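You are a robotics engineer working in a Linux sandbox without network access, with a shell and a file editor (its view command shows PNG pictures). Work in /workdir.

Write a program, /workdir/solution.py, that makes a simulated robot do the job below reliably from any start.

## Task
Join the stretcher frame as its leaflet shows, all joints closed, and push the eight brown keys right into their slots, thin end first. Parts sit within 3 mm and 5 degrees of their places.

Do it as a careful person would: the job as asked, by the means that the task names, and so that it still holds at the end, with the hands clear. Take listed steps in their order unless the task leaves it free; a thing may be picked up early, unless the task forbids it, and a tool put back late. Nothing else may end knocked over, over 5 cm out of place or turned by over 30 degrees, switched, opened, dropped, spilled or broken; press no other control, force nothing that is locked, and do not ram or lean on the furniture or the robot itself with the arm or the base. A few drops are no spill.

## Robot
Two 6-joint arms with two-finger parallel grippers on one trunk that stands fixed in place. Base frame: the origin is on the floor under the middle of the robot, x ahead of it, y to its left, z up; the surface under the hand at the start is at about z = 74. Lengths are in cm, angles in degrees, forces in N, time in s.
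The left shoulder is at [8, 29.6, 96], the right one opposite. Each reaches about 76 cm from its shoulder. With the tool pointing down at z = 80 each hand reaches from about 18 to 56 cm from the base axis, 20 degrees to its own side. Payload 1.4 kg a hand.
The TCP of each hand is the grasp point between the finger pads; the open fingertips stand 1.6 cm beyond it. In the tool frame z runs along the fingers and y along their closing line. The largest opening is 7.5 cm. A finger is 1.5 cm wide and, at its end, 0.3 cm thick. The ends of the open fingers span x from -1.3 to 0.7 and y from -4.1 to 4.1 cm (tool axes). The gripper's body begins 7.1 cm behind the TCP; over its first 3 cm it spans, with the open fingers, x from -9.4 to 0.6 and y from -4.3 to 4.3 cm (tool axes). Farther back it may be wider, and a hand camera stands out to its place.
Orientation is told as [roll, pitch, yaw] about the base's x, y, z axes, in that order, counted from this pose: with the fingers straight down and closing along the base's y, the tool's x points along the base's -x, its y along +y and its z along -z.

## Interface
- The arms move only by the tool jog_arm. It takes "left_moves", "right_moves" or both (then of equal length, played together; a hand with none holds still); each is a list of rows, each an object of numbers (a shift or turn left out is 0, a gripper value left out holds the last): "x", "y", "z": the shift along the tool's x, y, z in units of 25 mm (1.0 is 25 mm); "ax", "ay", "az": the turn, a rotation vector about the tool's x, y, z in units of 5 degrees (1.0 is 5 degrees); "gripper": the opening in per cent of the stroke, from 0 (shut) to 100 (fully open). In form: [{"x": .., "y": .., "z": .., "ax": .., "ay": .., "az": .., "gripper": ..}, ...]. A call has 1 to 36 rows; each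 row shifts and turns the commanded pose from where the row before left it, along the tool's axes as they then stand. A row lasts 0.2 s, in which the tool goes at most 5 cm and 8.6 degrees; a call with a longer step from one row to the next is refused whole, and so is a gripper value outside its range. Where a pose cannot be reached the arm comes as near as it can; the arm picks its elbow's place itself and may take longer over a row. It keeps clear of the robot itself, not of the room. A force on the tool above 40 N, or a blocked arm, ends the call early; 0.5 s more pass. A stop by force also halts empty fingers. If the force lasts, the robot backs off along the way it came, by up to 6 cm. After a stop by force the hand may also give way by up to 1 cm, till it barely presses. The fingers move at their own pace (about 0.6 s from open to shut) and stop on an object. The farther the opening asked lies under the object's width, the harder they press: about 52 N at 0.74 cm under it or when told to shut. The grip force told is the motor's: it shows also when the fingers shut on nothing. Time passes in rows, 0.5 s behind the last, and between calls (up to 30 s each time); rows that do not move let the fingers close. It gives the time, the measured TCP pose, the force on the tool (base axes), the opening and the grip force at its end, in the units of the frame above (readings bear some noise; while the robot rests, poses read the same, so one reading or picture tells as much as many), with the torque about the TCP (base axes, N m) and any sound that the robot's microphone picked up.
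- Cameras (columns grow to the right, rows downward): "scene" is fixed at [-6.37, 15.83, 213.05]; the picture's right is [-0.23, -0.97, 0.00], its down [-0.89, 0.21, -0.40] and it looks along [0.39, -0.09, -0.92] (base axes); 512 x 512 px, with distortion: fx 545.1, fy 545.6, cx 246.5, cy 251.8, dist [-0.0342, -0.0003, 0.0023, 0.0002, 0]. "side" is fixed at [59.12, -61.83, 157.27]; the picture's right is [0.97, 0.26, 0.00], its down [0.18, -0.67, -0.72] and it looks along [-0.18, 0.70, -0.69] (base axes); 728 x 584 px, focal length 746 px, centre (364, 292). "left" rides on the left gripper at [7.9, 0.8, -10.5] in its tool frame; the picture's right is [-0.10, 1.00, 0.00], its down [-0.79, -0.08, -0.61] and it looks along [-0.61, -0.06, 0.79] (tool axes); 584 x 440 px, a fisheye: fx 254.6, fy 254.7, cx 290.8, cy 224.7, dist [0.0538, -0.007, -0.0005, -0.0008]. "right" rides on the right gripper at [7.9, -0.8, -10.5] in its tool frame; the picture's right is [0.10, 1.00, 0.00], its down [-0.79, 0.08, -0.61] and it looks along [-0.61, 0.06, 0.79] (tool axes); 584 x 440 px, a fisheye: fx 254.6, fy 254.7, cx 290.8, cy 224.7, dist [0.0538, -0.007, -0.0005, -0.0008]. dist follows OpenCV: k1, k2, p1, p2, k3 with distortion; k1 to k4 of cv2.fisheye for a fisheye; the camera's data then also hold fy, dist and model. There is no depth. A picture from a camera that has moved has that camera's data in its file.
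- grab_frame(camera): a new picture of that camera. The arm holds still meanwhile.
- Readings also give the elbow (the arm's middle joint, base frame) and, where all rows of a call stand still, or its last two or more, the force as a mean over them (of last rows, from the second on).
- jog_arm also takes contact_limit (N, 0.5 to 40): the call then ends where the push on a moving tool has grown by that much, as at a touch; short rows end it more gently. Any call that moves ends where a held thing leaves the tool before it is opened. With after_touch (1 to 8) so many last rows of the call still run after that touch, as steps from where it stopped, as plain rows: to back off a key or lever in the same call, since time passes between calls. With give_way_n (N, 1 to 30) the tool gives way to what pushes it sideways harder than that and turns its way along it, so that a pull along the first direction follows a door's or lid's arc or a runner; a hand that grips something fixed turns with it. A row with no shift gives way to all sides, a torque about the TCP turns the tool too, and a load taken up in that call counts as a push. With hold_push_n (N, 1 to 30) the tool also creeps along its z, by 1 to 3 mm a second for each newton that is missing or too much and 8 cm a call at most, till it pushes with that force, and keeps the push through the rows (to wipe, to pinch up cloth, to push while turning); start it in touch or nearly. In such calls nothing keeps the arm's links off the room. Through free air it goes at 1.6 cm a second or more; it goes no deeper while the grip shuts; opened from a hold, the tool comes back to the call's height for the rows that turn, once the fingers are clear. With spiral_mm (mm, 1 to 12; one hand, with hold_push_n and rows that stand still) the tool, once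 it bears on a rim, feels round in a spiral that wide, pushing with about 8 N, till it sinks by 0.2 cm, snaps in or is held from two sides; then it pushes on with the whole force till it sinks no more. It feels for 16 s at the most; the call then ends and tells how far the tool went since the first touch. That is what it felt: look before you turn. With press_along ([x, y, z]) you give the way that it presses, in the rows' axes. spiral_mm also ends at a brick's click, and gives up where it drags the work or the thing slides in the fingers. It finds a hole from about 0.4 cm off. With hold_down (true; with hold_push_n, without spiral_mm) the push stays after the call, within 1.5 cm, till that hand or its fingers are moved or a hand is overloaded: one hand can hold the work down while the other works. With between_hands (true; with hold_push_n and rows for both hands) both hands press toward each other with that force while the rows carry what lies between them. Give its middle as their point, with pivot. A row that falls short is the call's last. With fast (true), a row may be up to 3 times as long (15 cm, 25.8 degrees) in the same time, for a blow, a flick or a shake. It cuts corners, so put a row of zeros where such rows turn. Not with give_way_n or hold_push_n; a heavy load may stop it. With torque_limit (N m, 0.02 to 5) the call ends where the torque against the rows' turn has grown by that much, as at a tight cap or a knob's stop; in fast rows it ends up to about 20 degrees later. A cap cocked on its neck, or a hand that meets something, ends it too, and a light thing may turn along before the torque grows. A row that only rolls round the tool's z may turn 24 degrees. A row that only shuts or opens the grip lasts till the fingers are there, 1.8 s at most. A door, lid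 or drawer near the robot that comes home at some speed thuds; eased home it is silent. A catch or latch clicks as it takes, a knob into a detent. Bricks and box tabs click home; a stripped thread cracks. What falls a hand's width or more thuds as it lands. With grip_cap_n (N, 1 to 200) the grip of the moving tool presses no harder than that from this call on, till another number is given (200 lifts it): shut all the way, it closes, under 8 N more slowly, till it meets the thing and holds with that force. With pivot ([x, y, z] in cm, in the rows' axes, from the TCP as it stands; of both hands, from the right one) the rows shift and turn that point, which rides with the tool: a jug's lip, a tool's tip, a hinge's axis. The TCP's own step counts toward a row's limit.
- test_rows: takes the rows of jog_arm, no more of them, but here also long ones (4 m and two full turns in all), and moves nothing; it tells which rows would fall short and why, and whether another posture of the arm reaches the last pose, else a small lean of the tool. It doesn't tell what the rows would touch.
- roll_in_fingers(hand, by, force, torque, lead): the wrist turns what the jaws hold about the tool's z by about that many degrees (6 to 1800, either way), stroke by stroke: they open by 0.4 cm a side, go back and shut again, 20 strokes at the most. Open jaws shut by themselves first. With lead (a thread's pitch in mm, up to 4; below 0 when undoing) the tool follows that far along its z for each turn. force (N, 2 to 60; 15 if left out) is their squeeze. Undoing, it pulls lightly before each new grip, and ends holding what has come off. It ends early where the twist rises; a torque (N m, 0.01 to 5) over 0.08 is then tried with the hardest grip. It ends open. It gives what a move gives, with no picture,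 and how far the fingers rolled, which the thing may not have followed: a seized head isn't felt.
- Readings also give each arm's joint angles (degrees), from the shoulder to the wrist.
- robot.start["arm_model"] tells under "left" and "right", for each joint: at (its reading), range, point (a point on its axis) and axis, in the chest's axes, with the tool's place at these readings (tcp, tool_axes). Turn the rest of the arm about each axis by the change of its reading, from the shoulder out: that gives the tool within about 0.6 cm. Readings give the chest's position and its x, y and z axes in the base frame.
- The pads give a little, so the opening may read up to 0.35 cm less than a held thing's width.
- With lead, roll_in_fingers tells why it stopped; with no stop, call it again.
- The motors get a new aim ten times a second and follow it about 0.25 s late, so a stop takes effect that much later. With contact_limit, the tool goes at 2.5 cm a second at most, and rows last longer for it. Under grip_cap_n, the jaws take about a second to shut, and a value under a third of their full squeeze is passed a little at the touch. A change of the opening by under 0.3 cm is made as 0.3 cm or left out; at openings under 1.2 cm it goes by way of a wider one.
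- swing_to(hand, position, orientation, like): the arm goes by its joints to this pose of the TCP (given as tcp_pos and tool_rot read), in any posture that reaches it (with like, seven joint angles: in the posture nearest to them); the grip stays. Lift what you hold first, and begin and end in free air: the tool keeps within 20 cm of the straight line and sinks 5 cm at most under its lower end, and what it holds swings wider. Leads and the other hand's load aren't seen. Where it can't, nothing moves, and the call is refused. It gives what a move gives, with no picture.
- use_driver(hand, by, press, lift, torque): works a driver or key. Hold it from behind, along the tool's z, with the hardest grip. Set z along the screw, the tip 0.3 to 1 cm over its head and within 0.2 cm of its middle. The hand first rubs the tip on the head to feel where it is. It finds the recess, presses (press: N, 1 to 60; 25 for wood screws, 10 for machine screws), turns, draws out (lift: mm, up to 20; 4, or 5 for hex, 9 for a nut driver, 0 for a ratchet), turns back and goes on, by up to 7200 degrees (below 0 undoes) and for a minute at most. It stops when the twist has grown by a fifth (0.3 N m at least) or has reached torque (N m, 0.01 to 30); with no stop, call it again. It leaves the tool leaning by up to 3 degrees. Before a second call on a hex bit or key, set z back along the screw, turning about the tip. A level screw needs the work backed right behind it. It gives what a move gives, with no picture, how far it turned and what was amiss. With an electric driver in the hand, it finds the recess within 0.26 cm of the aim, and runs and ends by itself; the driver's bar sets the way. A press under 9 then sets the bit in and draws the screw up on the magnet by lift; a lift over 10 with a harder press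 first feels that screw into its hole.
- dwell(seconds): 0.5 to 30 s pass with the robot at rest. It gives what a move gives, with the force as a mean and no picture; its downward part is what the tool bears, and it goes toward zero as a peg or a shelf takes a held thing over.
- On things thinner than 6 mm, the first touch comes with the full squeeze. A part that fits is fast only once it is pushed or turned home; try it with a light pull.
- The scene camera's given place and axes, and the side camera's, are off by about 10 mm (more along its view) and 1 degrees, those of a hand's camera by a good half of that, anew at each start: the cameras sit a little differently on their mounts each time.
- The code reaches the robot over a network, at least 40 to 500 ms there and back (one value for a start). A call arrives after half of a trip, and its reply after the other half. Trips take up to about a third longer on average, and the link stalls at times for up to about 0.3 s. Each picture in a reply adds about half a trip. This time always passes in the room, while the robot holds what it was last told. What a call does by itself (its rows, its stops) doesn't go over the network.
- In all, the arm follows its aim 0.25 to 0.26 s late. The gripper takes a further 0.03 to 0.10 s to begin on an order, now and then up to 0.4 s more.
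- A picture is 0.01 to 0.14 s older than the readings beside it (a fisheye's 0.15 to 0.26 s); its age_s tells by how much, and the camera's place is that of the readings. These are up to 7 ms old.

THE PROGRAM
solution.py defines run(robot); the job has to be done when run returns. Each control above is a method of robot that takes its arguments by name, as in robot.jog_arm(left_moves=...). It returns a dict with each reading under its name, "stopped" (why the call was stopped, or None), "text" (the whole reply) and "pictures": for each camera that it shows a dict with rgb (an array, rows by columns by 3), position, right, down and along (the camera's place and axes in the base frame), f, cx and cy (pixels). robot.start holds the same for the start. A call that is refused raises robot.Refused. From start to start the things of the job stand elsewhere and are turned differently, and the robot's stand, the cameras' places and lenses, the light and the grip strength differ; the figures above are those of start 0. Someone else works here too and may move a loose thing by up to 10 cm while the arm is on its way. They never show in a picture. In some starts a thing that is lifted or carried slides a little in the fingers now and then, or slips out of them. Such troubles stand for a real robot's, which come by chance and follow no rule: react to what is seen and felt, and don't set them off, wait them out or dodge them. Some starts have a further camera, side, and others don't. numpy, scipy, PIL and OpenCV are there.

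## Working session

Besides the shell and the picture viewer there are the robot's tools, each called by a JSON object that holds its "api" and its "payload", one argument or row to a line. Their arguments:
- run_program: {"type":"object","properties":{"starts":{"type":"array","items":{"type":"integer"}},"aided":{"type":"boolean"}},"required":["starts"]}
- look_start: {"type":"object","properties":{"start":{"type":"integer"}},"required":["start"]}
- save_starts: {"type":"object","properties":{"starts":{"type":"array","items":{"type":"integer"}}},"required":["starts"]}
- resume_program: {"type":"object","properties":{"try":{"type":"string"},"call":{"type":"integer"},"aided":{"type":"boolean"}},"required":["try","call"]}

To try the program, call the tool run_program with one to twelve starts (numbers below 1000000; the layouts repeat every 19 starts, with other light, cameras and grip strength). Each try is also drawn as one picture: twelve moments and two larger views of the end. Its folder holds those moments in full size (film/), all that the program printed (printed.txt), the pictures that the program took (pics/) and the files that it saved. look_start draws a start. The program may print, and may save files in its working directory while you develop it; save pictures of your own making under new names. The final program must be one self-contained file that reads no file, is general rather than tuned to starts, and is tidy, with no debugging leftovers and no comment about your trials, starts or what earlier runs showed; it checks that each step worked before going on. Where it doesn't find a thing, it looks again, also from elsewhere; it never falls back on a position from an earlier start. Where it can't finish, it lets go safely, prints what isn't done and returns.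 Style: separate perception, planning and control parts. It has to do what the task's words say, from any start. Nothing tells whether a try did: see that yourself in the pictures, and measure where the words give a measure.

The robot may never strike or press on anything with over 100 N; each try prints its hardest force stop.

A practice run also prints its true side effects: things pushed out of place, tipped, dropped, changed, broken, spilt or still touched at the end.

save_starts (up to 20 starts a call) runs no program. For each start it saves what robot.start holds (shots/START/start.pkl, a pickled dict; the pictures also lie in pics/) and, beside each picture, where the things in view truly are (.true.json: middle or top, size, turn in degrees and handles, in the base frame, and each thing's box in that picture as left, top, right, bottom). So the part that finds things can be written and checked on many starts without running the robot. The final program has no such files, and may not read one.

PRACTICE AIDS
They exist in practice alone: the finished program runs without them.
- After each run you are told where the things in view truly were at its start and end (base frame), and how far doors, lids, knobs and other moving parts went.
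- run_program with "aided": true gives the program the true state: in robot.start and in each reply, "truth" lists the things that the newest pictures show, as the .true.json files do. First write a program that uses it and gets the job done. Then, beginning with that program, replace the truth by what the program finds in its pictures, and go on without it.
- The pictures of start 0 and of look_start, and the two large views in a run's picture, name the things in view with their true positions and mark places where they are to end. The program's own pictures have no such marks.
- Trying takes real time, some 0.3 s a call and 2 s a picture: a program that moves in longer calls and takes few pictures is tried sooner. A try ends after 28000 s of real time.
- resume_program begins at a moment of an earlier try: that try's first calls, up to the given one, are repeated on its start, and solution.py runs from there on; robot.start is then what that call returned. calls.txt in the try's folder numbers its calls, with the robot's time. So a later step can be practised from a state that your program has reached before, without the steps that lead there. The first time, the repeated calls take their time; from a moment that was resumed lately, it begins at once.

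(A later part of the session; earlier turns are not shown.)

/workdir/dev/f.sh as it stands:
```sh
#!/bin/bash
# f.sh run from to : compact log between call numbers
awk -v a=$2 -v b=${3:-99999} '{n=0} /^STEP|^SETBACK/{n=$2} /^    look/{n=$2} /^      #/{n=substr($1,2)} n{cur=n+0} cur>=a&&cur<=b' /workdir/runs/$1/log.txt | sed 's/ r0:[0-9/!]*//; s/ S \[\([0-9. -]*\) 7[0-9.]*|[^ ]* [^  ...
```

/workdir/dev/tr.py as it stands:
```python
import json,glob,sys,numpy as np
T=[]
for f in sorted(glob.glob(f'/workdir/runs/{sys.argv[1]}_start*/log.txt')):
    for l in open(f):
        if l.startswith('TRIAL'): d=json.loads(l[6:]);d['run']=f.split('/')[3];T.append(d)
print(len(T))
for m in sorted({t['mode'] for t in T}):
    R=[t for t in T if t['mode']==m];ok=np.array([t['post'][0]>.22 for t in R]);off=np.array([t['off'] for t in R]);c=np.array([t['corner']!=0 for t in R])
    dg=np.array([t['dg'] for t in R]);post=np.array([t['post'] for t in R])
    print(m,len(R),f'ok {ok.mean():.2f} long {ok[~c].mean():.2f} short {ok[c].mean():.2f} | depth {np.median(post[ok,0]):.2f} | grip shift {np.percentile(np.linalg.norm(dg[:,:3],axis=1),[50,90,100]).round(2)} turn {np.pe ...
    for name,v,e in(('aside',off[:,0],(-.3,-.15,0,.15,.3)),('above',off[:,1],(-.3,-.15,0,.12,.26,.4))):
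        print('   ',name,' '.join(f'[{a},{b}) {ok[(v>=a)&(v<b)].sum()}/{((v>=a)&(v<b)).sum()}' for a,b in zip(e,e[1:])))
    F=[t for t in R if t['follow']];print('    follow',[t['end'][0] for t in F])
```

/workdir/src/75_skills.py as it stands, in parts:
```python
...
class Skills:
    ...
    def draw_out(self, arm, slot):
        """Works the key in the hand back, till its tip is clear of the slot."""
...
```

```bash
cd /workdir && cat >> dev/tr.py <<'EOF'
if len(sys.argv)>2:
    last=None
    for t in T:
        k=(t['run'],t['slot'])
        if k!=last: print();print(t['run'][4:],t['arm'][0],*t['slot'],end=': ');last=k
        print(f"{t['mode']}{'+' if t['post'][0]>.22 else '-'}{'f' if t['follow'] else ''}{t['open']:.1f}",end=' ')
EOF
python3 dev/tr.py 034 v | tail -n +18; echo; grep -h XSTOP runs/034_start*/log.txt | sort | uniq -c; grep -c STEP runs/034_start18/log.txt; grep "STEP\|SETBACK\|^  slide\|^ bring" runs/034_start18/log.txt | cut -c1-150 | sed -n 1,90p
```

```text
start0 l S1 13.2: G-0.9 L+f1.4 
start0 l L2 13.2: L+f0.2 
start1 l S2 13.2: G-0.7 X-1.6 
start1 l L1 13.2: G-1.1 
start1 l s4 3.2: X+0.6 L+0.6 
start1 l s4 -3.2: F-0.8 G+f0.7 X-0.8 
start1 l s5 3.2: L-0.2 X+0.3 
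start1 l s5 -3.2: G+0.5 X+0.5 
start10 l S1 13.2: X+0.3 L-1.0 G+1.1 
start10 l L2 13.2: G-0.6 F-1.3 
start10 l s3 3.2: L-0.2 G+f0.2 F-0.3 X+0.3 F-0.3 
start10 l s3 -3.2: G+0.5 
start10 l s4 3.2: X+0.4 L-0.5 F-0.5 G+f0.6 F+f0.5 G+0.4 L+0.4 X-0.4 
start10 l s4 -3.2: F-0.5 G+0.5 L-0.4 X+f0.6 X+0.6 G+0.5 F+f0.5 
start11 l S1 13.2: G+f0.9 L-1.5 
start11 l L2 13.2: X+0.3 F+f0.3 G+f0.3 L+0.2 X+f0.3 G+0.3 L+f0.3 F+f0.3 
start11 l s4 3.2: X+1.4 
start11 l s4 -3.2: L-1.5 
start11 l s5 3.2: G+1.3 
start11 l s5 -3.2: F-1.2 
start13 l S1 13.2: L+0.2 G+f0.4 F-0.5 
start13 r L2 13.2: G-0.7 L-1.3 
start13 r s5 3.2: L-0.2 G+f0.2 F-0.2 X+0.2 G+0.2 
start13 r s5 -3.2: L-0.7 G+0.7 X+0.7 F+f0.7 
start16 l S1 13.2: L+0.2 
start16 r L2 13.2: F-0.9 X+f0.8 
start16 r s3 3.2: G-0.5 L-0.5 F+0.5 X+f0.6 G+0.6 F+0.6 L-0.6 X+f0.6 
start16 r s3 -3.2: G+f0.7 F+0.7 X+f0.8 L+f0.8 G+0.8 F+0.8 L+0.8 X+f0.8 
start3 l S1 13.2: X+0.3 
start3 r L2 13.2: L+0.5 X+0.5 G-1.2 
start3 r s5 3.2: G+f0.1 F+f0.2 
start6 l S2 13.2: F-0.7 G-1.0 
start6 l L1 13.2: L-0.8 F-1.4 
start6 l s3 3.2: G+0.3 X-0.3 L-0.5 F-0.5 L-0.5 X-0.5 
start6 l s3 -3.2: L-0.5 X-0.5 G-0.5 F-0.5 F-0.5 L-0.5 
start6 l s5 3.2: X-0.6 
start6 l s5 -3.2: G-0.7 L+0.7 X+0.7 F-0.7 F+f0.7 G+0.7 L+0.7 X+f0.7 
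start9 l S1 13.2: X+f1.4 
start9 l L2 13.2: L+0.3 F+0.3 G+f1.2 
start9 l s3 3.2: X+f0.3 F-0.4 L+0.4 G+0.4 
start9 l s3 -3.2: L+0.4 G-0.5 F+0.5 X+f0.5 G+0.5 X-0.5 F+f0.5 L-0.6 
start9 l s5 3.2: F-0.5 G+0.6 X+0.6 L-0.5 G+f0.5 
start9 l s5 -3.2: L+0.6 X+f0.6 F+f0.6 
     18 XSTOP open
     19 XSTOP shifted
150
STEP 0 t=0.0 
STEP 3 t=7.8 L1(34.3,-2.5,90)f0.0 S2(62.9,-3.7,88)f0.0 b3(51.6,-0.3,51)f0.0 s4(48.8,15.6,7)f0.0 s5(55.5,29.5,71)f0.0
STEP 5 t=14.3 L1(34.4,-2.6,90)f0.0 S2(63.0,-3.8,88)f0.0 b3(51.8,-0.4,51)f0.0 s4(49.0,15.6,7)f0.0 s5(55.7,29.4,71)f0.0
STEP 7 t=21.9 L1(34.4,-2.6,90)f0.0 S2(63.0,-3.9,88)f1.0 b3(51.8,-0.4,51)f0.0 s4(49.0,15.5,7)f0.0 s5(55.7,29.4,71)f0.0
STEP 9 t=23.9 L1(34.4,-2.6,90)f0.0 S2(63.0,-3.9,88)f3.0 b3(51.8,-0.4,51)f0.0 s4(49.0,15.5,7)f0.0 s5(55.7,29.3,71)f0.0
STEP 11 t=26.2 L1(34.4,-2.6,90)f0.0 S2(63.0,-3.9,88)f3.4 b3(51.8,-0.4,51)f0.0 s4(49.0,15.5,7)f0.0 s5(55.7,29.3,71)f0.0
STEP 14 t=36.8 L1(34.7,-2.6,-90)f3.0 S2(63.3,-3.9,88)f6.4 b3(52.1,-0.5,51)f0.0 s4(49.2,15.4,7)f0.0 s5(55.9,29.3,71)f0.0
STEP 16 t=40.0 L1(34.9,-2.5,-90)f4.0 S2(63.5,-4.0,88)f8.0 b3(52.3,-0.4,51)f0.0 s4(49.5,15.5,7)f0.0 s5(56.3,29.3,71)f0.0
STEP 18 t=45.8 L1(34.9,-2.5,-90)f4.0 S2(63.5,-4.0,88)f8.0 b3(52.2,-0.5,51)f0.0 s4(49.6,15.4,-173)f2.0 s5(56.4,29.3,71)f2.0
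STEP 20 t=52.3 L1(34.8,-2.5,-90)f4.0 S2(63.5,-4.0,88)f8.0 b3(52.2,-0.5,51)f0.0 s4(49.5,15.5,-173)f2.0 s5(56.3,29.3,71)f2.0
 bring L1[34.84 -2.50 75.70|-0.0 0.0 -90.0]
STEP 39 t=79.8 L1(33.7,-2.0,-90)f4.0 S2(63.4,-3.9,88)f8.0 b3(52.1,-0.4,51)f0.0 s4(49.4,15.5,-173)f2.0 s5(56.2,29.3,71)f2.0
 bring S2[63.38 -3.95 75.70|-0.0 -0.0 87.6]
 bring b3[52.12 -0.45 75.70|-0.0 0.0 50.6]
STEP 57 t=106.2 L1(33.7,-2.1,-90)f6.0 S2(63.4,-4.0,88)f8.0 b3(42.3,28.7,-149)f0.0 s4(49.4,15.5,-173)f4.4 s5(56.2,29.3,71)f2.0
 bring S2[63.41 -3.97 75.70|-0.0 -0.0 87.6]
 bring s4[49.39 15.48 75.70|0.0 -0.0 -173.1]
STEP 74 t=126.6 L1(33.7,-2.1,-90)f6.0 S2(63.4,-4.0,88)f8.0 b3(42.3,28.7,-149)f0.0 s4(45.0,10.2,180)f4.4 s5(56.1,29.3,71)f8.0
 bring S2[63.39 -3.99 75.70|-0.0 -0.0 87.6]
STEP 94 t=157.9 L1(33.7,-2.1,-90)f8.0 S2(56.0,-1.7,90)f8.0 b3(42.3,28.7,-149)f0.0 s4(45.0,10.2,180)f4.4 s5(56.1,29.3,71)f8.0
 bring S2[56.00 -1.69 75.70|-0.0 -0.0 90.1]
STEP 116 t=179.3 L1(33.8,-2.2,-90)f8.0 S2(56.4,-1.8,90)f8.0 b3(42.4,28.7,-149)f0.0 s4(45.0,10.2,180)f4.4 s5(56.1,29.3,71)f8.0
 bring s4[45.02 10.23 75.70|-0.0 -0.0 179.8]
STEP 134 t=209.0 s4[0.28 2.81 0.02] L1[-0.2   5.83  0.18] keys 
  slide s4[45.23 16.70 75.70|0.0 0.0 179.8] left hold(at-0.1 flip1 p0 sk0) c0.0
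STEP 165 t=244.1 s4[-0.03  0.03  0.24] L1[-0.22  6.09  0.68] keys 
 bring s5[56.11 29.28 75.70|-0.0 -0.0 71.0]
STEP 183 t=269.7 s4[-0.04  0.08  0.34] L1[-0.27  6.12  0.76] keys 
 bring s5[42.15 1.08 75.70|0.0 0.0 90.1]
SETBACK 186 the part has moved ['<genexpr>', 'join', 'g', 'bring', 'g', 'take', 'hover']
STEP 186 t=282.9 s4[-0.03  0.08  0.31] L1[-0.26  6.13  0.75] keys 
STEP 188 t=285.6 s4[-0.03  0.08  0.3 ] L1[-0.25  6.13  0.73] keys 
 bring s5[38.59 -6.16 75.70|-0.0 -0.0 90.1]
STEP 209 t=313.7 s4[-0.02  0.07  0.3 ] s5[ 0.03  2.77 -0.6 ] L1[-0.26  6.12  0.72] keys 
STEP 212 t=325.9 s4[-0.03  0.08  0.31] s5[ 0.03  2.77 -0.54] L1[-0.27  6.13  0.74] keys 
  slide s5[45.30 -20.27 75.70|-0.0 0.0 -1.2] right hold(at0.1 flip0 p0 sk0) c0.0
SETBACK 307 a tenon does not go in ['<genexpr>', 'join', 'slide', 'g', 'slide', 'thread']
STEP 310 t=433.6 s4[ 0.43  0.06 -2.74] s5[ 0.22  2.48 -1.66] keys 
  slide s5[50.01 -21.13 75.70|-0.0 0.0 4.3] right hold(at1.6 flip0 p12 sk0) c0.8
STEP 343 t=468.0 s4[ 0.47  0.09 -2.46] s5[-0.    0.07 -0.02] keys 
 bring b3[42.65 29.05 75.70|-0.0 0.0 -149.1]
STEP 362 t=499.2 s4[ 0.28  0.11 -1.81] s5[-0.03  0.07  0.02] b3[0.08 2.92 0.13] keys 
  slide b3[47.85 -3.02 75.70|0.0 0.0 -173.6] right hold(at1.4 flip1 p-12 sk0) c0.3
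STEP 409 t=560.4 s4[ 0.25  1.02 -1.54] s5[-0.07  0.84  0.18] b3[ 0.01  0.08 -0.08] keys 
STEP 415 t=583.3 s4[ 0.21  1.07 -1.32] s5[-0.1   0.82  0.44] b3[-0.05  0.11  0.17] keys 
  slide s4[48.60 15.79 75.71|-0.0 -0.0 -175.3] left hold(at1.4 flip1 p0 sk0) c0.1
STEP 438 t=617.8 s4[-0.12  0.1   1.03] s5[-0.16  0.83  0.9 ] b3[-0.13  0.25  0.49] keys 
STEP 443 t=632.8 s4[-0.11  0.14  1.04] s5[-0.13  0.85  0.95] b3[-0.11  0.26  0.58] keys 
  slide s5[52.75 -21.08 75.69|-0.0 -0.0 6.4] right hold(at0.1 flip0 p12 sk0) c0.5
STEP 465 t=658.3 s4[0.08 0.08 0.84] s5[-0.01 -0.   -0.27] b3[0.02 0.37 0.18] keys 
STEP 471 t=679.9 s4[-0.09  0.12  0.64] s5[-0.02  0.11 -0.26] b3[-0.03  0.42  0.13] keys 
 bring L1[33.78 -2.02 75.69|-0.1 0.0 -89.9]
STEP 487 t=705.9 s4[-0.09  0.13  0.67] s5[-0.02  0.1  -0.21] b3[-0.04  0.43  0.34] keys 
 bring L1[33.74 -1.92 75.70|0.0 0.0 -90.0]
STEP 503 t=722.3 s4[-0.09  0.13  0.68] s5[-0.01  0.1  -0.17] b3[-0.04  0.43  0.37] keys 
 bring L1[33.85 -1.95 75.70|0.0 0.0 -90.0]
STEP 520 t=740.0 s4[-0.09  0.14  0.69] s5[-0.01  0.09 -0.15] b3[-0.04  0.43  0.38] keys 
 bring L1[33.93 -2.20 75.70|0.0 -0.0 -90.0]
STEP 536 t=756.7 s4[-0.09  0.14  0.7 ] s5[-0.01  0.09 -0.13] b3[-0.04  0.43  0.39] keys 
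 bring L1[33.81 -2.10 75.70|0.0 0.0 -90.1]
STEP 554 t=774.7 s4[-0.09  0.14  0.7 ] s5[-0.01  0.09 -0.11] b3[-0.04  0.43  0.41] keys 
 bring L1[33.83 -2.04 75.70|0.0 0.0 -90.1]
STEP 573 t=794.3 s4[-0.09  0.14  0.71] s5[-0.01  0.09 -0.09] b3[-0.04  0.43  0.41] keys 
 bring L1[33.80 -1.96 75.70|0.0 0.0 -90.1]
STEP 590 t=812.2 s4[-0.08  0.14  0.71] s5[-0.01  0.09 -0.09] b3[-0.04  0.43  0.41] keys 
 bring L1[33.82 -1.97 75.70|-0.0 0.0 -90.2]
STEP 607 t=830.0 s4[-0.09  0.14  0.72] s5[-0.01  0.09 -0.08] b3[-0.04  0.43  0.42] keys 
 bring L1[33.69 -1.90 75.70|0.0 0.0 -90.2]
STEP 623 t=847.0 s4[-0.09  0.15  0.72] s5[-0.01  0.09 -0.07] b3[-0.04  0.43  0.42] keys 
 bring L1[33.78 -2.06 75.70|0.0 0.0 -90.2]
STEP 641 t=864.7 s4[-0.09  0.15  0.72] s5[-0.01  0.09 -0.07] b3[-0.04  0.43  0.42] keys 
 bring L1[33.90 -1.94 75.70|0.0 0.0 -90.2]
STEP 660 t=883.7 s4[-0.08  0.14  0.69] s5[-0.01  0.1  -0.11] b3[-0.03  0.44  0.38] keys 
 bring L1[33.79 -2.02 75.70|0.0 0.0 -90.4]
STEP 677 t=901.4 s4[-0.08  0.15  0.72] s5[-0.    0.1  -0.07] b3[-0.03  0.44  0.42] keys 
 bring L1[33.94 -2.11 75.70|-0.0 0.0 -90.0]
STEP 692 t=917.5 s4[-0.08  0.15  0.72] s5[-0.    0.09 -0.04] b3[-0.03  0.44  0.42] keys 
 bring L1[33.83 -1.93 75.70|0.0 0.0 -90.0]
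STEP 708 t=934.4 s4[-0.08  0.16  0.73] s5[-0.01  0.09 -0.02] b3[-0.03  0.44  0.43] keys 
 bring L1[33.86 -1.87 75.70|0.0 0.0 -90.0]
STEP 725 t=951.9 s4[-0.08  0.16  0.74] s5[-0.01  0.09  0.01] b3[-0.03  0.44  0.43] keys 
 bring L1[33.87 -2.06 75.70|0.0 0.0 -90.1]
STEP 742 t=968.7 s4[-0.08  0.16  0.75] s5[-0.01  0.09  0.03] b3[-0.03  0.45  0.43] keys 
 bring L1[33.84 -2.01 75.70|-0.0 0.0 -90.1]
STEP 757 t=984.1 s4[-0.08  0.16  0.75] s5[-0.01  0.09  0.03] b3[-0.04  0.44  0.44] keys 
 bring L1[33.89 -2.02 75.70|0.0 0.0 -90.1]
STEP 772 t=1000.1 s4[-0.08  0.16  0.75] s5[-0.01  0.09  0.03] b3[-0.04  0.45  0.44] keys 
 bring L1[33.79 -1.98 75.70|0.0 0.0 -90.1]
STEP 788 t=1017.1 s4[-0.08  0.16  0.75] s5[-0.01  0.09  0.04] b3[-0.04  0.44  0.44] keys 
 bring L1[33.78 -1.94 75.70|0.0 0.0 -90.6]
```

```bash
cd /workdir && W=210 dev/f.sh 034_start3 735 812 | grep -v '^#' | grep -v "^ *aim\|^ *seek" | sed 's/r0:[^ ]* //' | cut -c1-230 | head -70
```

```text
look 735 right 0.6s S1:147/154 L2:120/128 b4:6/6 s5:201/216 k9:14/15
held k9 [40.05 1.96 75.65|-1.4 1.3 -81.5] grip [1.87 0.15 1.63|178.4 6.2 1.6] T[42.1,0.9,75.8] -173.0 tip [ 1.68  0.23 -0.1 ] open 0.23
TRIAL {"mode": "F","arm": "right","slot": ["s5",3.2],"corner": 1.0,"off": [0.19724981459205015,0.34846228069006385],"pre": [-0.2,0.15,0.12],"post": [0.55,0.14,0.25],"end": [1.68,0.23,-0.1],"follow": true,"dg": 
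draw_out right slot(s5,3.2)
look 738 right 0.7s L2:88/148 k6:1/18! k9:13/23 
held k9 [39.94 3.73 75.64|-1.5 -0.8 -80.7] grip [1.86 0.12 1.72|178.5 6.1 1.0] T[42.1,2.4,75.8] -173.0 tip [-0.1   0.23 -0.03] open 0.22
look 741 right 0.7s L2:96/141 k6:1/19! 
held k9 [39.93 4.13 75.58|-1.5 -0.9 -80.7] grip [1.86 0.12 1.72|178.5 6.1 1.0] T[42.1,2.8,75.8] -173.0 tip [-0.5   0.24 -0.08] open 0.20
look 744 right 0.7s S1:116/180 L2:107/146 k6:0/20! 
held k9 [39.92 4.51 75.61|-1.2 -0.1 -80.9] grip [1.86 0.13 1.71|178.5 6.1 1.0] T[42.0,3.2,75.8] -173.0 tip [-0.87  0.24 -0.09] open 0.24
look 746 right 0.8s S1:116/178 L2:108/146 k6:1/20! 
held k9 [39.92 4.54 75.61|-1.2 -0.1 -80.9] grip [1.86 0.13 1.71|178.5 6.1 1.0] T[42.0,3.3,75.8] -173.0 tip [-0.9   0.24 -0.08] open 0.25
XSTOP shifted
enter right slot(s5,3.2)
look 753 right 0.5s S1:129/190 L2:114/155 k6:0/21! k9:34/52 
held k9 [39.54 5.03 75.82|-0.1 -0.3 -81.6] grip [1.80 0.17 1.80|178.6 6.9 2.0] T[41.7,3.7,76.0] -173.0 tip [-1.39 -0.14  0.14] open 0.26
SETBACK 753 the key has shifted in the fingers ['<genexpr>','key_up','g','bring','<lambda>','enter','g','enter']
put_down right
draw_out right slot(S1,13.2)
draw_out right slot(S1,-13.2)
draw_out right slot(L2,13.2)
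draw_out right slot(L2,-13.2)
draw_out right slot(s5,3.2)
draw_out right slot(s5,-3.2)
draw_out right slot(s3,3.2)
draw_out right slot(s3,-3.2)
look 756 right 0.6s S1:177/191 L2:152/179 k6:2/31! k9:27/33 
held k9 [36.99 8.65 75.66|-0.4 -2.4 121.8] grip [1.74 0.12 1.81|178.4 9.1 0.6] T[39.0,7.7,75.1] 29.0
lay right [36.51 8.80 74.25|0.0 0.0 120.0]
look 763 right 0.6s S1:178/197 L2:158/179 k6:3/30! 
look 765 right 0.7s S1:179/205 L2:156/184 k6:2/28! 
STEP 765 t=1260.0 s3[0.09 0.05 0.01] s5[ 0.01  0.14 -0.29] b4[0.15 0.09 0.06] L2[0.11 0.26 0.  ] keys 2.41 2.33 2.47 2.42
bring k9[36.24 9.08 74.25|-0.0 -0.0 117.7]
take k9[36.24 9.08 74.25|-0.0 -0.0 117.7] left hold(at-2.1 flip1 p0 sk0)
look 768 left 0.5s S1:187/199 L2:181/210 k6:3/30! 
look 770 left 0.5s S1:181/189 L2:183/211 k6:3/30! 
look 771 left 0.5s S1:181/189 L2:184/211 k6:3/30! 
look 775 left 0.5s S1:183/204 L2:182/210 k6:2/30! k9:57/57 
held k9 [35.94 9.18 75.53|0.2 -1.0 114.9] grip [2.19 0.11 1.44|-179.9 1.4 2.9] T[38.1,8.3,75.5] 24.0
look 777 left 0.7s S1:125/187 L2:222/254 b4:66/68 k9:46/46 LOST s5
held k9 [36.00 8.67 75.53|-0.2 -1.3 -120.4] grip [2.23 0.08 1.38|-179.8 2.5 2.4] T[38.2,7.8,75.4] 150.0
lay left [36.51 8.80 74.25|0.0 0.0 -120.0]
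look 783 left 0.5s L2:222/257 b4:61/66 k12:0/9! LOST s5
look 785 left 0.5s L2:228/265 b4:78/84 k12:0/8! LOST s5
STEP 785 t=1298.2 s3[ 0.1   0.05 -0.09] s5[-0.01  0.2  -0.39] L2[ 0.15  0.33 -0.16] keys 2.41 2.33 2.47 2.42
view [36.97 -0.51 74.  ]
look 788 right 0.4s b4:72/77 LOST s5
STEP 788 t=1309.2 s3[ 0.11  0.05 -0.12] s5[ 0.    0.23 -0.44] L2[ 0.16  0.33 -0.17] keys 2.41 2.32 2.47 2.42
survey
look 790 scene 0.6s S1:115/166 L2:93/160 b4:53/60 k13:0/8! LOST s5
STEP 790 t=1314.8 s3[ 0.11  0.02 -0.15] s5[ 0.04  0.24 -0.52] L2[ 0.18  0.26 -0.23] keys 2.41 2.32 2.47 2.42
view [36.97 -0.51 74.  ]
look 792 left 0.6s S1:139/223 L2:91/138 b4:39/41 s5:108/134 k13:0/8!
STEP 792 t=1321.9 s3[ 0.1   0.04 -0.08] s5[1.48 0.1  1.68] L2[ 0.15  0.26 -0.09] keys 2.41 2.32 2.47 2.42
bring b4[36.04 19.36 75.70|0.0 0.0 4.6]
bring L2[27.58 17.54 75.71|-0.2 0.1 -87.2]
take L2[27.58 17.54 75.71|-0.2 0.1 -87.2] left hold(at3.1 flip0 p0 sk0)
look 794 left 0.5s S1:167/192 L2:141/147 b4:176/177 s5:12/12 k13:0/8!
look 797 left 0.4s S1:168/193 L2:137/143 b4:188/190 k12:1/8! 
look 801 left 0.5s S1:143/184 L2:84/86 b4:135/199 k13:0/8!
held L2 [27.45 17.62 76.32|-0.4 0.0 -87.5] grip [3.10 -0.02 0.58|-179.9 -0.4 180.0] T[29.6,17.9,76.3] 92.0 misfit [ 0.21  0.42 -0.36] off -0.45 S[44.66 18.26 92.9]
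look 804 left 0.8s L2:82/94 LOST S1 LOST s3
held L2 [53.46 17.95 76.68|-0.4 -2.4 89.5] grip [3.07 -0.01 0.71|180.0 1.4 180.0] T[55.7,16.0,76.6] -91.0
lay left [53.49 18.00 75.70|0.0 0.0 90.0]
look 811 left 0.7s L2:140/157 LOST S1 LOST s3 LOST b4
STEP 811 t=1356.0 s3[ 0.1   0.06 -0.06] s5[1.47 0.11 1.71] keys 2.41 2.32 2.47 2.42
view [44.66 18.26 74.  ]
```

```bash
cd /workdir && cat dev/m.py | head -20; python3 dev/m.py 034_start3 3 0.45 735 738 744 753 756 777; W=260 dev/f.sh 034_start3 735 760 | grep '^#' | cut -c1-150
```

```text
import sys,glob,cv2,numpy as np
# m.py run cols scale n1 n2 ... [crop=x0,y0,x1,y1] -> pics/m.png (fit pictures)
run=glob.glob('/workdir/runs/'+sys.argv[1])[0];cols=int(sys.argv[2]);sc=float(sys.argv[3]);ims=[];crop=None
args=sys.argv[4:]
if args[-1].startswith('crop='): crop=list(map(int,args.pop()[5:].split(',')))
for n in args:
    im=cv2.imread(glob.glob(f'{run}/fit/{int(n):03d}_*')[0])
    if crop: im=im[2*crop[1]:2*crop[3],2*crop[0]:2*crop[2]]
    im=cv2.resize(im,None,fx=sc,fy=sc,interpolation=cv2.INTER_AREA if sc<1 else cv2.INTER_CUBIC);cv2.putText(im,n,(5,20),0,.7,(0,255,255),2);ims.append(im)
H=max(i.shape[0] for i in ims);W=max(i.shape[1] for i in ims)
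ims=[cv2.copyMakeBorder(i,0,H-i.shape[0],0,W-i.shape[1],0) for i in ims]
while len(ims)%cols: ims.append(np.zeros_like(ims[0]))
cv2.imwrite('/workdir/pics/m.png',np.vstack([np.hstack(ims[i:i+cols]) for i in range(0,len(ims),cols)]))
#736 r n=1 [41.9,2.69,77.46] r=[0.5,-8.2,98.7] F=[-2.8,-1.8,-0.2] w=1.73
#737 r n=21 [41.6,4.63,77.53] r=[0.5,-6.2,99.0] F=[-2.2,-4.2,0.0] w=1.73
#739 r n=2 [41.74,4.57,77.3] r=[0.2,-6.8,98.8] F=[-0.4,-1.4,-0.2] w=1.73
#740 r n=9 [41.6,5.04,77.47] r=[0.5,-6.1,99.0] F=[-1.0,-4.3,-0.6] w=1.73
#742 r n=2 [41.71,4.97,77.28] r=[0.1,-6.8,98.8] F=[2.1,2.6,-0.2] w=1.73
#743 r n=7 [41.62,5.4,77.51] r=[0.3,-6.9,98.9] F=[-2.5,-3.2,0.1] w=1.73
#745 r n=6 [41.62,5.42,77.51] r=[0.3,-6.9,99.0] F=[-1.8,-2.5,0.6] w=1.73
#747 r n=1 [41.34,5.89,77.25] r=[-1.0,-7.6,99.4] F=[-1.8,-1.7,-0.1] w=1.73
#748 r n=1 [41.35,5.81,77.44] r=[-1.1,-7.6,99.4] F=[-0.8,-1.0,-0.2] w=1.73
#749 r n=1 [41.38,5.68,77.61] r=[-1.2,-7.7,99.3] F=[0.9,2.5,-1.3] w=1.73
#750 r n=1 [41.33,5.71,77.97] r=[-1.0,-7.4,99.4] F=[-2.2,-2.0,-0.8] w=1.73
#751 r n=1 [41.37,5.72,77.82] r=[-0.9,-7.4,99.3] F=[-1.8,-2.7,0.4] w=1.73
#752 r n=6 [41.37,5.72,77.82] r=[-1.0,-7.4,99.3] F=[-1.2,-1.5,0.1] w=1.73
#754 r n=5 [41.56,5.67,80.6] r=[-0.9,-7.3,99.2] F=[0.3,0.0,-1.0] w=1.73
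#755 r n=32 [39.72,6.55,77.69] r=[-1.5,-5.4,-58.9] F=[0.7,2.0,0.2] w=1.73
#757 r n=3 [39.1,6.77,77.56] r=[-2.2,-7.3,-60.8] F=[0.4,1.2,-0.1] w=1.73
#758 r n=1 [39.12,6.81,77.68] r=[-2.0,-7.7,-60.7] F=[-1.4,-1.4,0.0] w=1.73
#759 r n=4 [39.02,6.86,76.79] r=[-2.0,-7.8,-60.7] F=[-0.7,-1.0,1.2] w=1.73
#760 r n=1 [39.03,6.92,76.33] r=[-2.2,-7.8,-60.6] F=[-0.9,-1.8,0.1] w=1.73
```

View /workdir/pics/m.png

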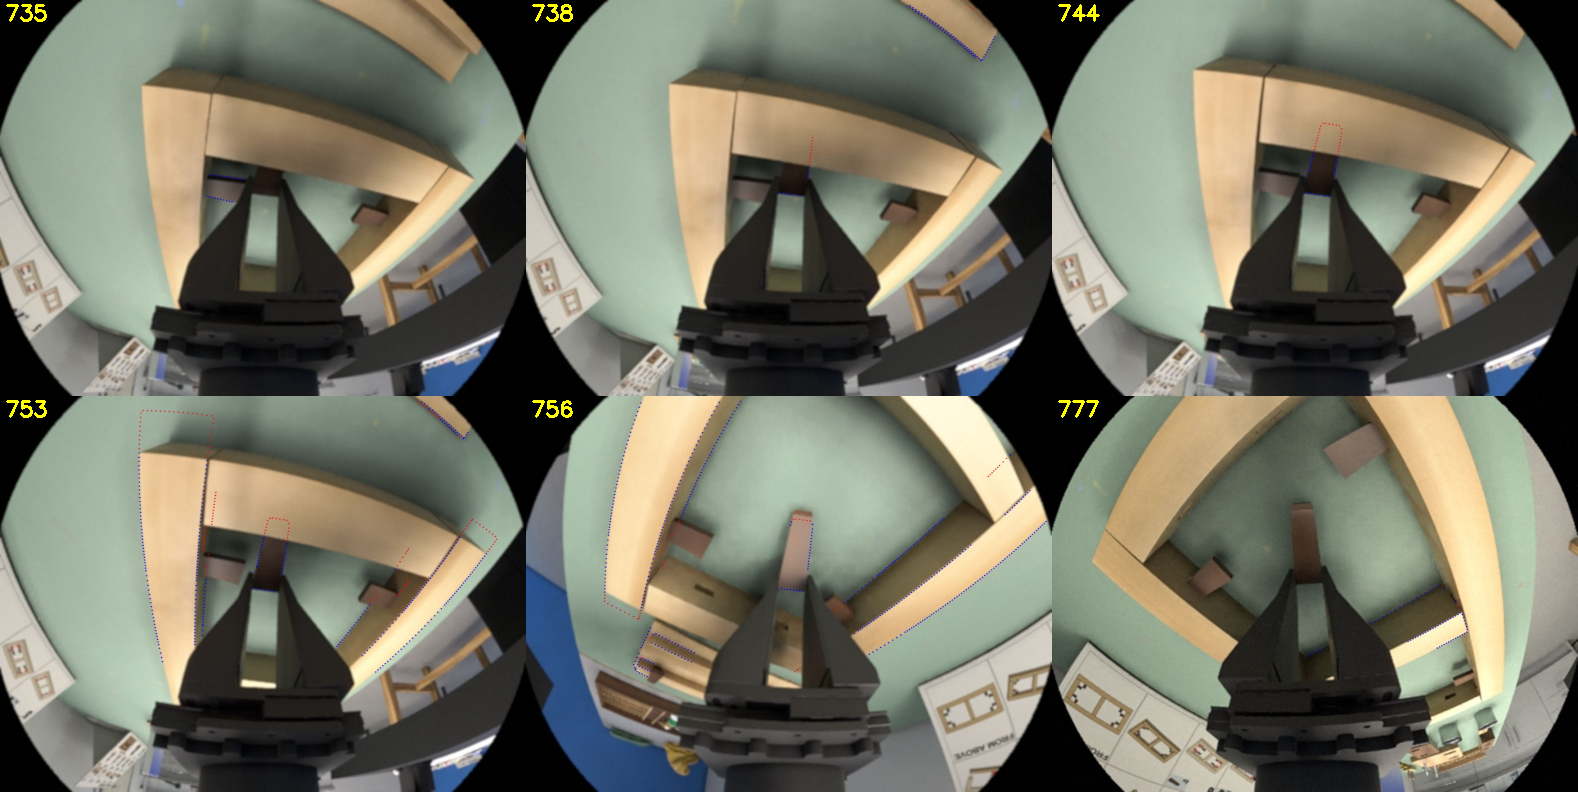

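```bash
cd /workdir && cat > dev/h.sh <<'EOF'
#!/bin/bash
# h.sh run pattern before after : the log around the first match
f=runs/$1/log.txt; n=$(grep -n -m1 -- "$2" $f | cut -d: -f1)
head -n $((n+$4*3)) $f | grep -v '^      #[0-9]* [lr] .*g=[0-9.]* $' | grep -v "^ *aim\|^ *seek\|draw_out.*slot(S1,13.2)xx" > /tmp/h.txt
m=$(grep -n -m1 -- "$2" /tmp/h.txt | cut -d: -f1)
sed -n "$((m>$3?m-$3:1)),$((m+$4))p" /tmp/h.txt | sed -E 's/r0:[^ ]* //; s/^ +//; s/grip \[[^]]*\]//; s/TRIAL.*"mode": "(.)".*"pre": (.*), "follow.*/TRIAL \1 \2/; s/ [0-9.]+s / /; s/ +/ /g' | cut -c1-${W:-170}
EOF
chmod +x dev/h.sh; dev/h.sh 034_start13 "LOST [SLsb]" 34 14; echo ======; dev/h.sh 034_start16 "LOST [SLsb]" 30 12
```

```text
draw_out right slot(L2,13.2)
draw_out right slot(L2,-13.2)
draw_out right slot(s5,3.2)
draw_out right slot(s5,-3.2)
draw_out right slot(s4,3.2)
draw_out right slot(s4,-3.2)
look 1029 right S1:121/140 L2:183/220 b3:15/95! s4:22/26! s5:21/168! k6:8/16! k7:2/10! k10:49/49 k11:0/10! k13:2/6!
held k10 [33.72 -8.15 77.95|-0.8 2.7 120.6] T[33.4, -8.5, 77.9] 30.0
lay right [33.85 -8.27 74.25|0.0 0.0 120.0]
look 1035 right S1:95/109 L2:192/219 b3:38/79! s4:22/26! s5:21/168! k6:8/16! k7:0/10! k11:0/13! k13:4/8!
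look 1037 right S1:127/146 L2:170/206 b3:22/100! s4:22/26! s5:0/16! k6:8/16! k7:1/10! k11:0/12! k13:4/12!
STEP 1037 t=1639.6 s4[0.16 0.45 0. ] s5[ 0.76 0.35 -1.29] b3[ 0.04 0.43 -0.4 ] L2[-0.18 0.49 -0.12] keys 2.39 2.37 2.42 2.41 2.42
bring k10[33.71 -8.35 74.25|0.0 0.0 119.3]
take k10[33.71 -8.35 74.25|0.0 0.0 119.3] right hold(at-2.1 flip1 p0 sk0)
look 1039 right S1:104/114 L2:202/235 b3:19/57! s4:22/26! s5:0/26! k6:8/16! k7:1/10! k11:0/7! k13:5/13!
look 1043 right S1:97/107 L2:190/216 b3:16/37! s4:22/26! k6:8/16! k7:1/10! k11:0/6!
look 1044 right S1:96/106 L2:190/216 b3:14/36! s4:22/26! k6:8/16! k7:1/10! k11:0/6!
look 1050 right S1:99/109 L2:206/227 b3:18/46! s4:22/26! s5:0/11! k6:8/16! k7:1/10! k10:34/35 k11:0/6!
held k10 [33.61 -8.26 75.92|0.2 -0.4 118.8] T[33.3, -8.5, 75.9] 29.0
look 1052 right S1:147/210 L2:134/202 b3:1/29! s4:22/26! s5:21/167! k6:8/16! k7:3/19! k10:33/35 k11:0/30! k13:8/33!
held k10 [46.88 -8.31 79.55|0.1 0.3 -98.2] T[46.5, -8.7, 79.5] 172.0 tip [-1.1 -0.26 3.84] open 0.52
enter right slot(s5,-3.2)
look 1057 right S1:140/190 L2:123/182 b3:0/6! s4:22/26! s5:21/168! k6:8/16! k7:7/34! k10:33/46 k11:2/36! k13:5/32!
held k10 [46.98 -8.20 75.60|-0.4 -0.4 -97.8] T[46.6, -8.5, 76.0] 173.0 tip [-1.21 -0.16 -0.08] open 0.54
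look 1060 right S1:137/191 L2:120/190 b3:0/6! s4:22/26! s5:23/168! k6:8/16! k7:6/33! k10:34/49 k11:3/36! k13:7/31!
held k10 [47.03 -8.49 75.55|-0.8 0.5 -97.7] T[46.7, -8.6, 76.2] 173.0 tip [-0.92 -0.1 -0.17] open 0.55
look 1063 right S1:131/193 L2:124/198 b3:0/6! s4:22/26! s5:24/168! k6:8/16! k7:6/32! k10:45/48 k11:0/36! k13:0/31!
held k10 [47.21 -8.57 76.13|-0.1 -17.2 -98.6] T[46.8, -9.0, 76.5] 172.0 tip [-0.96 0.06 1.17] open 0.55
look 1066 right S1:126/194 L2:121/187 b3:0/6! s4:22/26! s5:162/169 k6:8/16! k7:4/31! k10:33/40 k11:4/36!
held k10 [47.20 -8.95 75.80|0.0 -23.9 -99.6] T[46.9, -9.4, 76.4] 171.0 tip [-0.41 0.17 1.11] open 0.54
advance right slot(s5,-3.2) [ 0.04 -1. -0. ] 0.32 6
look 1069 right S1:97/183! L2:95/159 b3:0/6! s4:22/26! s5:237/244 k6:8/16! k7:8/22! k10:3/10! k11:6/21!
held k10 [46.95 -10.45 75.09|-0.3 -25.0 -99.5] T[46.7, -10.5, 76.4] 172.0 tip [ 1.22 -0.19 0.44] open 0.52
advance right slot(s5,-3.2) [-0.04 -0.52 -0.22] 0.18 5
look 1071 right L2:86/175! b3:0/6! s4:22/26! s5:242/245 k10:5/9 k11:5/10! LOST S1
held k10 [46.90 -10.70 75.03|-0.3 -23.9 -100.0] T[46.6, -10.7, 76.4] 171.0 tip [ 1.48 -0.26 0.34] open 0.52
draw_out right slot(s5,-3.2)
look 1074 right L2:123/194 b3:0/6! s4:22/26! s5:136/186 k10:7/47! k11:4/36! LOST S1
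held k10 [47.24 -8.29 75.37|0.0 -23.7 -99.9] T[46.9, -8.3, 76.7] 172.0 tip [-0.91 0.18 0.67] open 0.52
SETBACK 1074 the key has shifted in the fingers ['<genexpr>', 'key_up', 'g', 'bring', '<lambda>', 'enter', 'g', 'enter']
put_down right
draw_out right slot(S1,13.2)
draw_out right slot(S1,-13.2)
draw_out right slot(L2,13.2)
draw_out right slot(L2,-13.2)
draw_out right slot(s5,3.2)
draw_out right slot(s5,-3.2)
draw_out right slot(s4,3.2)
draw_out right slot(s4,-3.2)
======
look 926 right S1:189/189 L2:173/182 s3:165/168 s4:15/18! b5:8/8 k7:13/29! k8:9/16! k9:22/37 k13:34/35
held k13 [47.38 -15.92 75.84|-0.1 -0.1 -97.4] T[47.2, -17.0, 75.8] 171.0 tip [-0.64 0.37 0.16] open 0.70
look 928 right S1:189/189 L2:177/185 s3:165/168 s4:15/18! b5:7/7 k7:12/30! k8:9/16! k13:34/36
held k13 [47.42 -15.85 75.83|-0.3 0.0 -97.4] T[47.2, -16.9, 75.8] 171.0 tip [-0.71 0.4 0.15] open 0.70
look 931 right S1:184/184 L2:165/173 s3:169/169 s4:15/18! b5:8/8 k7:13/28! k8:9/16! k13:29/30
held k13 [46.95 -16.08 75.59|-0.3 -0.1 -97.4] T[46.8, -17.2, 75.5] 171.0 tip [-0.47 -0.07 -0.09] open 0.71
look 934 right S1:184/184 L2:164/172 s3:167/169 s4:15/18! b5:7/7 k7:12/28! k8:9/16! k13:30/30
held k13 [47.11 -16.21 75.82|-0.3 -0.3 -97.5] T[46.9, -17.3, 75.7] 171.0 tip [-0.35 0.08 0.15] open 0.71
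advance right slot(s3,-3.2) [-0. -1. 0.] 0.32 6
look 937 right S1:166/166 L2:174/182 s3:240/241 s4:15/18! b5:7/7 k7:11/26! k8:9/16! k13:22/23
held k13 [47.10 -17.22 75.79|-0.4 -0.1 -97.4] T[46.8, -18.3, 75.8] 172.0 tip [0.66 0. 0.11] open 0.72
TRIAL F [-0.35, 0.08, 0.15], "post": [0.66, 0.0, 0.11], "end": [0.66, 0.0, 0.11]
draw_out right slot(s3,-3.2)
look 940 right S1:192/192 L2:179/187 s3:164/168 s4:15/18! b5:7/7 k7:12/31! k8:9/16! k13:37/38
held k13 [47.54 -15.71 76.01|-0.1 0.7 -97.3] T[47.3, -16.8, 75.9] 171.0 tip [-0.82 0.44 0.29] open 0.73
look 942 right S1:189/190 L2:178/186 s3:163/168 s4:15/18! b5:8/8 k7:12/31! k8:9/16! k13:36/38
held k13 [47.40 -15.75 75.91|-0.2 0.6 -97.6] T[47.2, -16.8, 75.8] 171.0 tip [-0.79 0.29 0.2 ] open 0.72
look 945 right S1:186/186 L2:169/177 s3:159/162 s4:15/18! b5:7/7 k7:12/29! k8:9/16! k13:31/32
held k13 [47.07 -16.01 75.77|-0.3 0.4 -97.6] T[46.8, -17.1, 75.6] 171.0 tip [-0.52 -0.05 0.06] open 0.73
look 948 right S1:186/186 L2:168/176 s3:164/167 s4:15/18! b5:8/8 k7:17/29 k8:9/16! k13:30/32
held k13 [47.31 -16.19 76.04|-0.2 0.5 -97.7] T[47.1, -17.3, 75.9] 171.0 tip [-0.34 0.19 0.33] open 0.73
look 952 right S1:166/166 L2:180/198 s3:231/233 s4:15/18! b5:8/8 k8:9/16! k13:24/25
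held k13 [47.33 -17.16 76.00|-0.4 1.2 -97.5] T[47.0, -18.2, 75.8] 172.0 tip [0.63 0.04 0.25] open 0.80
advance right slot(s3,-3.2) [-0.14 -1.1 -0.08] 0.18 5
look 955 right S1:160/161 L2:161/178 s3:231/232 s4:15/18! b5:8/8 k8:9/16! k13:17/18
held k13 [47.21 -18.05 75.84|-0.9 1.6 -97.5] T[46.9, -19.1, 75.8] 171.0 tip [ 1.48 -0.09 0.09] open 0.78
TRIAL X [-0.34, 0.19, 0.33], "post": [0.63, 0.04, 0.25], "end": [1.48, -0.09, 0.09]
draw_out right slot(s3,-3.2)
look 958 right S1:118/183 L2:115/173 s3:218/228 s4:15/18! b5:0/7! k7:4/29! k8:9/16! k9:2/36! k11:0/27! k13:25/33
held k13 [47.34 -16.30 76.07|-0.9 -0.0 -97.3] T[47.1, -17.5, 75.9] 171.0 tip [ 1.44 -0.08 0.37] open 0.76
look 961 right S1:114/223! L2:123/225! s4:15/18! b5:0/18! k7:0/26! k8:9/16! k9:0/36! k13:28/48 LOST s3
held k13 [47.51 -14.00 76.22|-0.8 0.6 -97.1] T[47.3, -15.3, 76.0] 172.0 tip [-0.86 0.09 0.49] open 0.76
look 963 right S1:117/263! L2:126/259! s4:15/18! b5:0/18! k7:0/35! k8:9/16! k9:0/36! k13:29/56! LOST s3
held k13 [47.50 -13.98 76.22|-0.8 0.6 -97.1] T[47.3, -15.2, 76.0] 172.0 tip [-0.88 0.08 0.49] open 0.76
look 966 right S1:120/255! L2:120/255! s4:15/18! b5:0/10! k7:0/34! k8:9/16! k9:0/36! k13:25/47! LOST s3
held k13 [47.33 -14.05 75.40|-0.3 1.1 -97.1] T[47.2, -15.2, 75.6] 172.0 tip [-0.8 -0.08 -0.34] open 0.76
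look 969 right S1:124/257! L2:113/250! s4:15/18! b5:0/10! k7:0/34! k8:9/16! k9:0/36! k13:23/57! LOST s3
held k13 [47.24 -14.35 75.64|-0.4 1.4 -97.3] T[47.0, -15.5, 75.7] 172.0 tip [-0.5 -0.19 -0.12] open 0.76
look 972 right S1:119/256! L2:111/247! s4:15/18! b5:0/10! k7:0/32! k8:9/16! k9:0/36! k13:20/55! LOST s3
held k13 [47.25 -14.61 75.59|-0.5 1.4 -97.5] T[47.0, -15.7, 75.7] 172.0 tip [-0.24 -0.18 -0.17] open 0.76
advance right slot(s3,-3.2) [-0. -1. -0.] 0.32 6
look 975 right S1:119/256! L2:103/236! s4:15/18! b5:0/7! k7:7/30! k8:9/16! k9:0/36! k13:17/59! LOST s3
held k13 [47.24 -15.18 75.71|-0.6 2.0 -97.4] T[47.0, -16.2, 75.7] 172.0 tip [ 0.32 -0.19 -0.08] open 0.76
```

```bash
cd /workdir && dev/h.sh 034_start0 "XSTOP shifted" 22 50 | grep -v draw_out; sed -n '/    def observe/,/    def unsettle/p' src/40_world.py; sed -n '/def least_share/,$p' src/40_world.py
```

```text
STEP 0 t=0.0 
survey
look 3 scene S1:141/180 L2:147/199 s3:69/81 b4:67/69 s5:77/87
STEP 3 t=6.0 S1(60.7,36.4,75)f0.0 L2(28.3,15.8,92)f0.0 s3(47.2,9.6,85)f0.0 b4(42.0,22.9,173)f0.0 s5(46.0,46.9,57)f0.0
view [ 43.59 -11.22 75.87]
look 5 right S1:9/11 L2:20/20 s3:74/77 b4:34/36 s5:77/87!
STEP 5 t=14.4 S1(61.6,36.6,75)f0.0 L2(29.3,15.7,93)f0.0 s3(48.2,9.7,86)f0.0 b4(42.9,23.0,174)f0.0 s5(46.8,47.0,57)f0.0
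view [ 44.85 -11.11 75.87]
look 7 right S1:9/11! L2:20/20! s3:74/77! b4:34/36! s5:77/87!
STEP 7 t=21.9 S1(61.5,36.5,75)f0.0 L2(29.2,15.7,93)f0.0 s3(48.2,9.7,85)f0.0 b4(42.9,23.0,174)f0.0 s5(46.8,47.0,57)f0.0
view [ 44.79 -11.12 75.87]
look 9 right S1:8/8 L2:20/20! s3:83/84 b4:18/18 s5:77/87!
STEP 9 t=29.1 S1(61.5,36.6,75)f0.0 L2(29.3,15.7,93)f0.0 s3(48.2,9.7,86)f0.0 b4(42.9,23.0,174)f0.0 s5(46.8,47.0,57)f0.0
view [45.74 26.37 75.7 ]
look 12 left S1:175/176 L2:138/138 s3:151/153 b4:97/99 s5:80/80
STEP 12 t=40.5 S1(62.1,36.4,75)f2.0 L2(29.7,15.5,93)f0.0 s3(48.7,9.5,86)f2.0 b4(43.4,22.8,174)f0.0 s5(47.3,46.9,57)f0.0
view [46.23 26.22 75.7 ]
look 14 left S1:175/176! L2:173/173 s3:137/173 b4:109/114 s5:80/80!
STEP 14 t=45.4 S1(62.2,36.4,75)f2.0 L2(29.8,15.5,-87)f1.0 s3(48.8,9.5,85)f1.9 b4(43.5,22.9,174)f0.0 s5(47.4,46.9,57)f0.0
view [46.34 26.24 75.7 ]
look 16 left S1:109/109 L2:161/173 s3:190/190 b4:152/154 s5:80/80!
STEP 16 t=52.7 S1(62.3,36.4,75)f3.0 L2(29.9,15.6,-87)f1.0 s3(48.9,9.6,85)f3.9 b4(43.6,22.9,173)f0.0 s5(47.5,46.9,57)f0.0
view [31.45 15.67 75.75] [ 1. 0.05 -0. ]
look 18 left S1:311/311 L2:231/251 s3:19/22 b4:153/153 s5:72/74
STEP 18 t=57.8 S1(62.4,36.4,75)f6.0 L2(29.9,15.6,-87)f4.0 s3(49.0,9.6,85)f3.9 b4(43.7,22.9,173)f0.0 s5(47.6,46.9,57)f0.0
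view [46.26 47.76 75.76] [-0.84 0.55 -0. ]
look 20 left S1:203/203 L2:231/251! s3:19/22! b4:35/35 s5:207/264
STEP 20 t=61.3 S1(62.4,36.4,75)f8.0 L2(29.9,15.6,-87)f4.0 s3(48.9,9.5,85)f3.9 b4(43.7,22.9,173)f0.0 s5(47.6,46.8,-123)f0.2
view [48.9 45.97 75.76] [ 0.84 -0.55 0. ]
look 22 left S1:128/128 L2:231/251! s3:19/22! b4:35/35! s5:30/32
STEP 22 t=66.3 S1(62.4,36.3,75)f8.0 L2(29.9,15.6,-87)f4.0 s3(49.0,9.5,85)f3.9 b4(43.7,22.9,173)f0.0 s5(47.6,46.8,-123)f0.2
view [48.93 45.96 75.76] [ 0.84 -0.55 0. ]
look 24 left S1:109/109 L2:231/251! s3:19/22! b4:53/59 s5:30/32!
STEP 24 t=68.7 S1(62.5,36.3,75)f8.0 L2(30.0,15.6,-87)f4.0 s3(49.0,9.5,85)f3.9 b4(43.7,22.9,173)f0.0 s5(47.6,46.8,-123)f0.2
survey
look 26 scene S1:139/174 L2:117/160 s3:68/81 b4:66/66 s5:67/78
STEP 26 t=74.6 S1(62.5,36.3,75)f8.0 L2(30.0,15.5,-87)f4.0 s3(49.1,9.5,85)f3.9 b4(43.8,22.8,173)f0.0 s5(47.7,46.8,-123)f0.2
bring L2[30.03 15.55 75.70|-0.0 0.0 -87.4]
take L2[30.03 15.55 75.70|-0.0 0.0 -87.4] left hold(at0.1 flip0 p0 sk0)
look 28 left S1:38/38 L2:164/164 s3:185/189 b4:162/173 s5:67/78! k10:3/6!
look 34 left S1:38/38! L2:98/101 s3:187/193 b4:132/147 s5:67/78!
held L2 [29.93 15.57 76.38|-0.2 0.0 -87.6] T[31.3, 15.6, 76.4] 93.0
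look 36 left S1:31/31 L2:95/101 s3:117/119 b4:159/166 s5:67/78!
held L2 [28.54 27.35 77.01|-0.3 0.0 -93.9] T[29.8, 27.3, 77.0] 87.0
lay left [28.65 27.56 75.70|0.0 0.0 -94.0]
look 41 left S1:78/78 L2:160/160 s3:106/111 b4:151/157 s5:67/78!
STEP 41 t=99.8 S1(62.5,36.3,75)f8.0 L2(28.8,27.6,-94)f4.0 s3(49.1,9.5,85)f8.0 b4(43.8,22.8,174)f0.0 s5(47.7,46.8,-123)f0.2
bring S1[62.54 36.28 75.70|-0.0 -0.0 74.8]
bring s3[49.07 9.50 75.70|0.0 -0.0 85.2]
take s3[49.07 9.50 75.70|0.0 -0.0 85.2] left hold(at0.1 flip0 p0 sk0)
    def observe(self, view, things, wary=True):
        """Takes in what a view shows of these things. Gives those that should show but don't fit."""
        self.update(view)
        believed = {thing: thing.pose for thing in [view] + self.things}
        guess = view.pose = self.first_guess(view)
        for thing in self.things:
            thing.traced = thing in things
        counts = np.bincount(Outline(view, view.bodies).body, minlength=len(view.bodies)) if things else ()
        seen = [thing for thing, count in zip(self.things, counts) if count >= 6]
        misfits, eased = [], []
        while seen:
            for thing in self.things:
                thing.traced = thing in seen
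            view.pose, free = guess, [view] + seen
            rows = np.vstack([view.rows] + [self.dependence(thing) for thing in seen])
            noise = np.array((0.012, 0.012, 0.008, 0.08, 0.08, 0.08)) * (1 if view.hand else 4)
            prior = rows @ self.covariance @ rows.T + spread_of(*[0.01] * 3, *[0.03] * 3, *np.tile(noise, len(seen)))
            after, view.outline = fit(view, view.bodies, free, prior, (12, 8, 5, 3, 2) if view.hand else (5, 3, 2, 2),
                                      [believed[thing] for thing in free])
            step = np.concatenate([difference(thing.pose, believed[thing]) for thing in free])
            for thing in seen:
                thing.pose = believed[thing]
            poor = [thing for thing in seen if thing.share < self.least_share(view, thing, wary)]
            moved = self.most_moved(seen, prior, step)
            if poor:
                misfits += poor
                seen = [thing for thing in seen if thing not in poor]
            elif moved and moved not in eased:
                eased.append(moved)
                self.unsettle(moved)
            else:
                gain = self.covariance @ rows.T @ np.linalg.inv(prior)
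                self.covariance = self.covariance - gain @ (prior - after) @ gain.T
                self.covariance = (self.covariance + self.covariance.T) / 2
                self.correct(gain @ step)
                break
        view.seen += seen
        self.update(view)
        return misfits

    def unsettle(self, thing):
    def least_share(view, thing, wary):
        """How much of a thing's outline must be found for the fit to count; a bar that has slid still fits in part."""
        if not view.hand:
            return 0.35
        return 0.75 if wary and thing.holder and thing.shape is not KEY else 0.55

    @staticmethod
    def most_moved(things, prior, step):
        """The thing, if any, whose own motion explains a surprise far beyond what the prior allows."""
        weights = np.linalg.inv(prior)
        pull, gains = weights @ step, []
        for k, thing in enumerate(things, 1):
            own = 6 * k + (np.arange(6) if thing.holder else np.array([0, 1, 5]))
            gains.append(pull[own] @ np.linalg.solve(weights[np.ix_(own, own)], pull[own]))
        return things[int(np.argmax(gains))] if max(gains) > 40 else None
```

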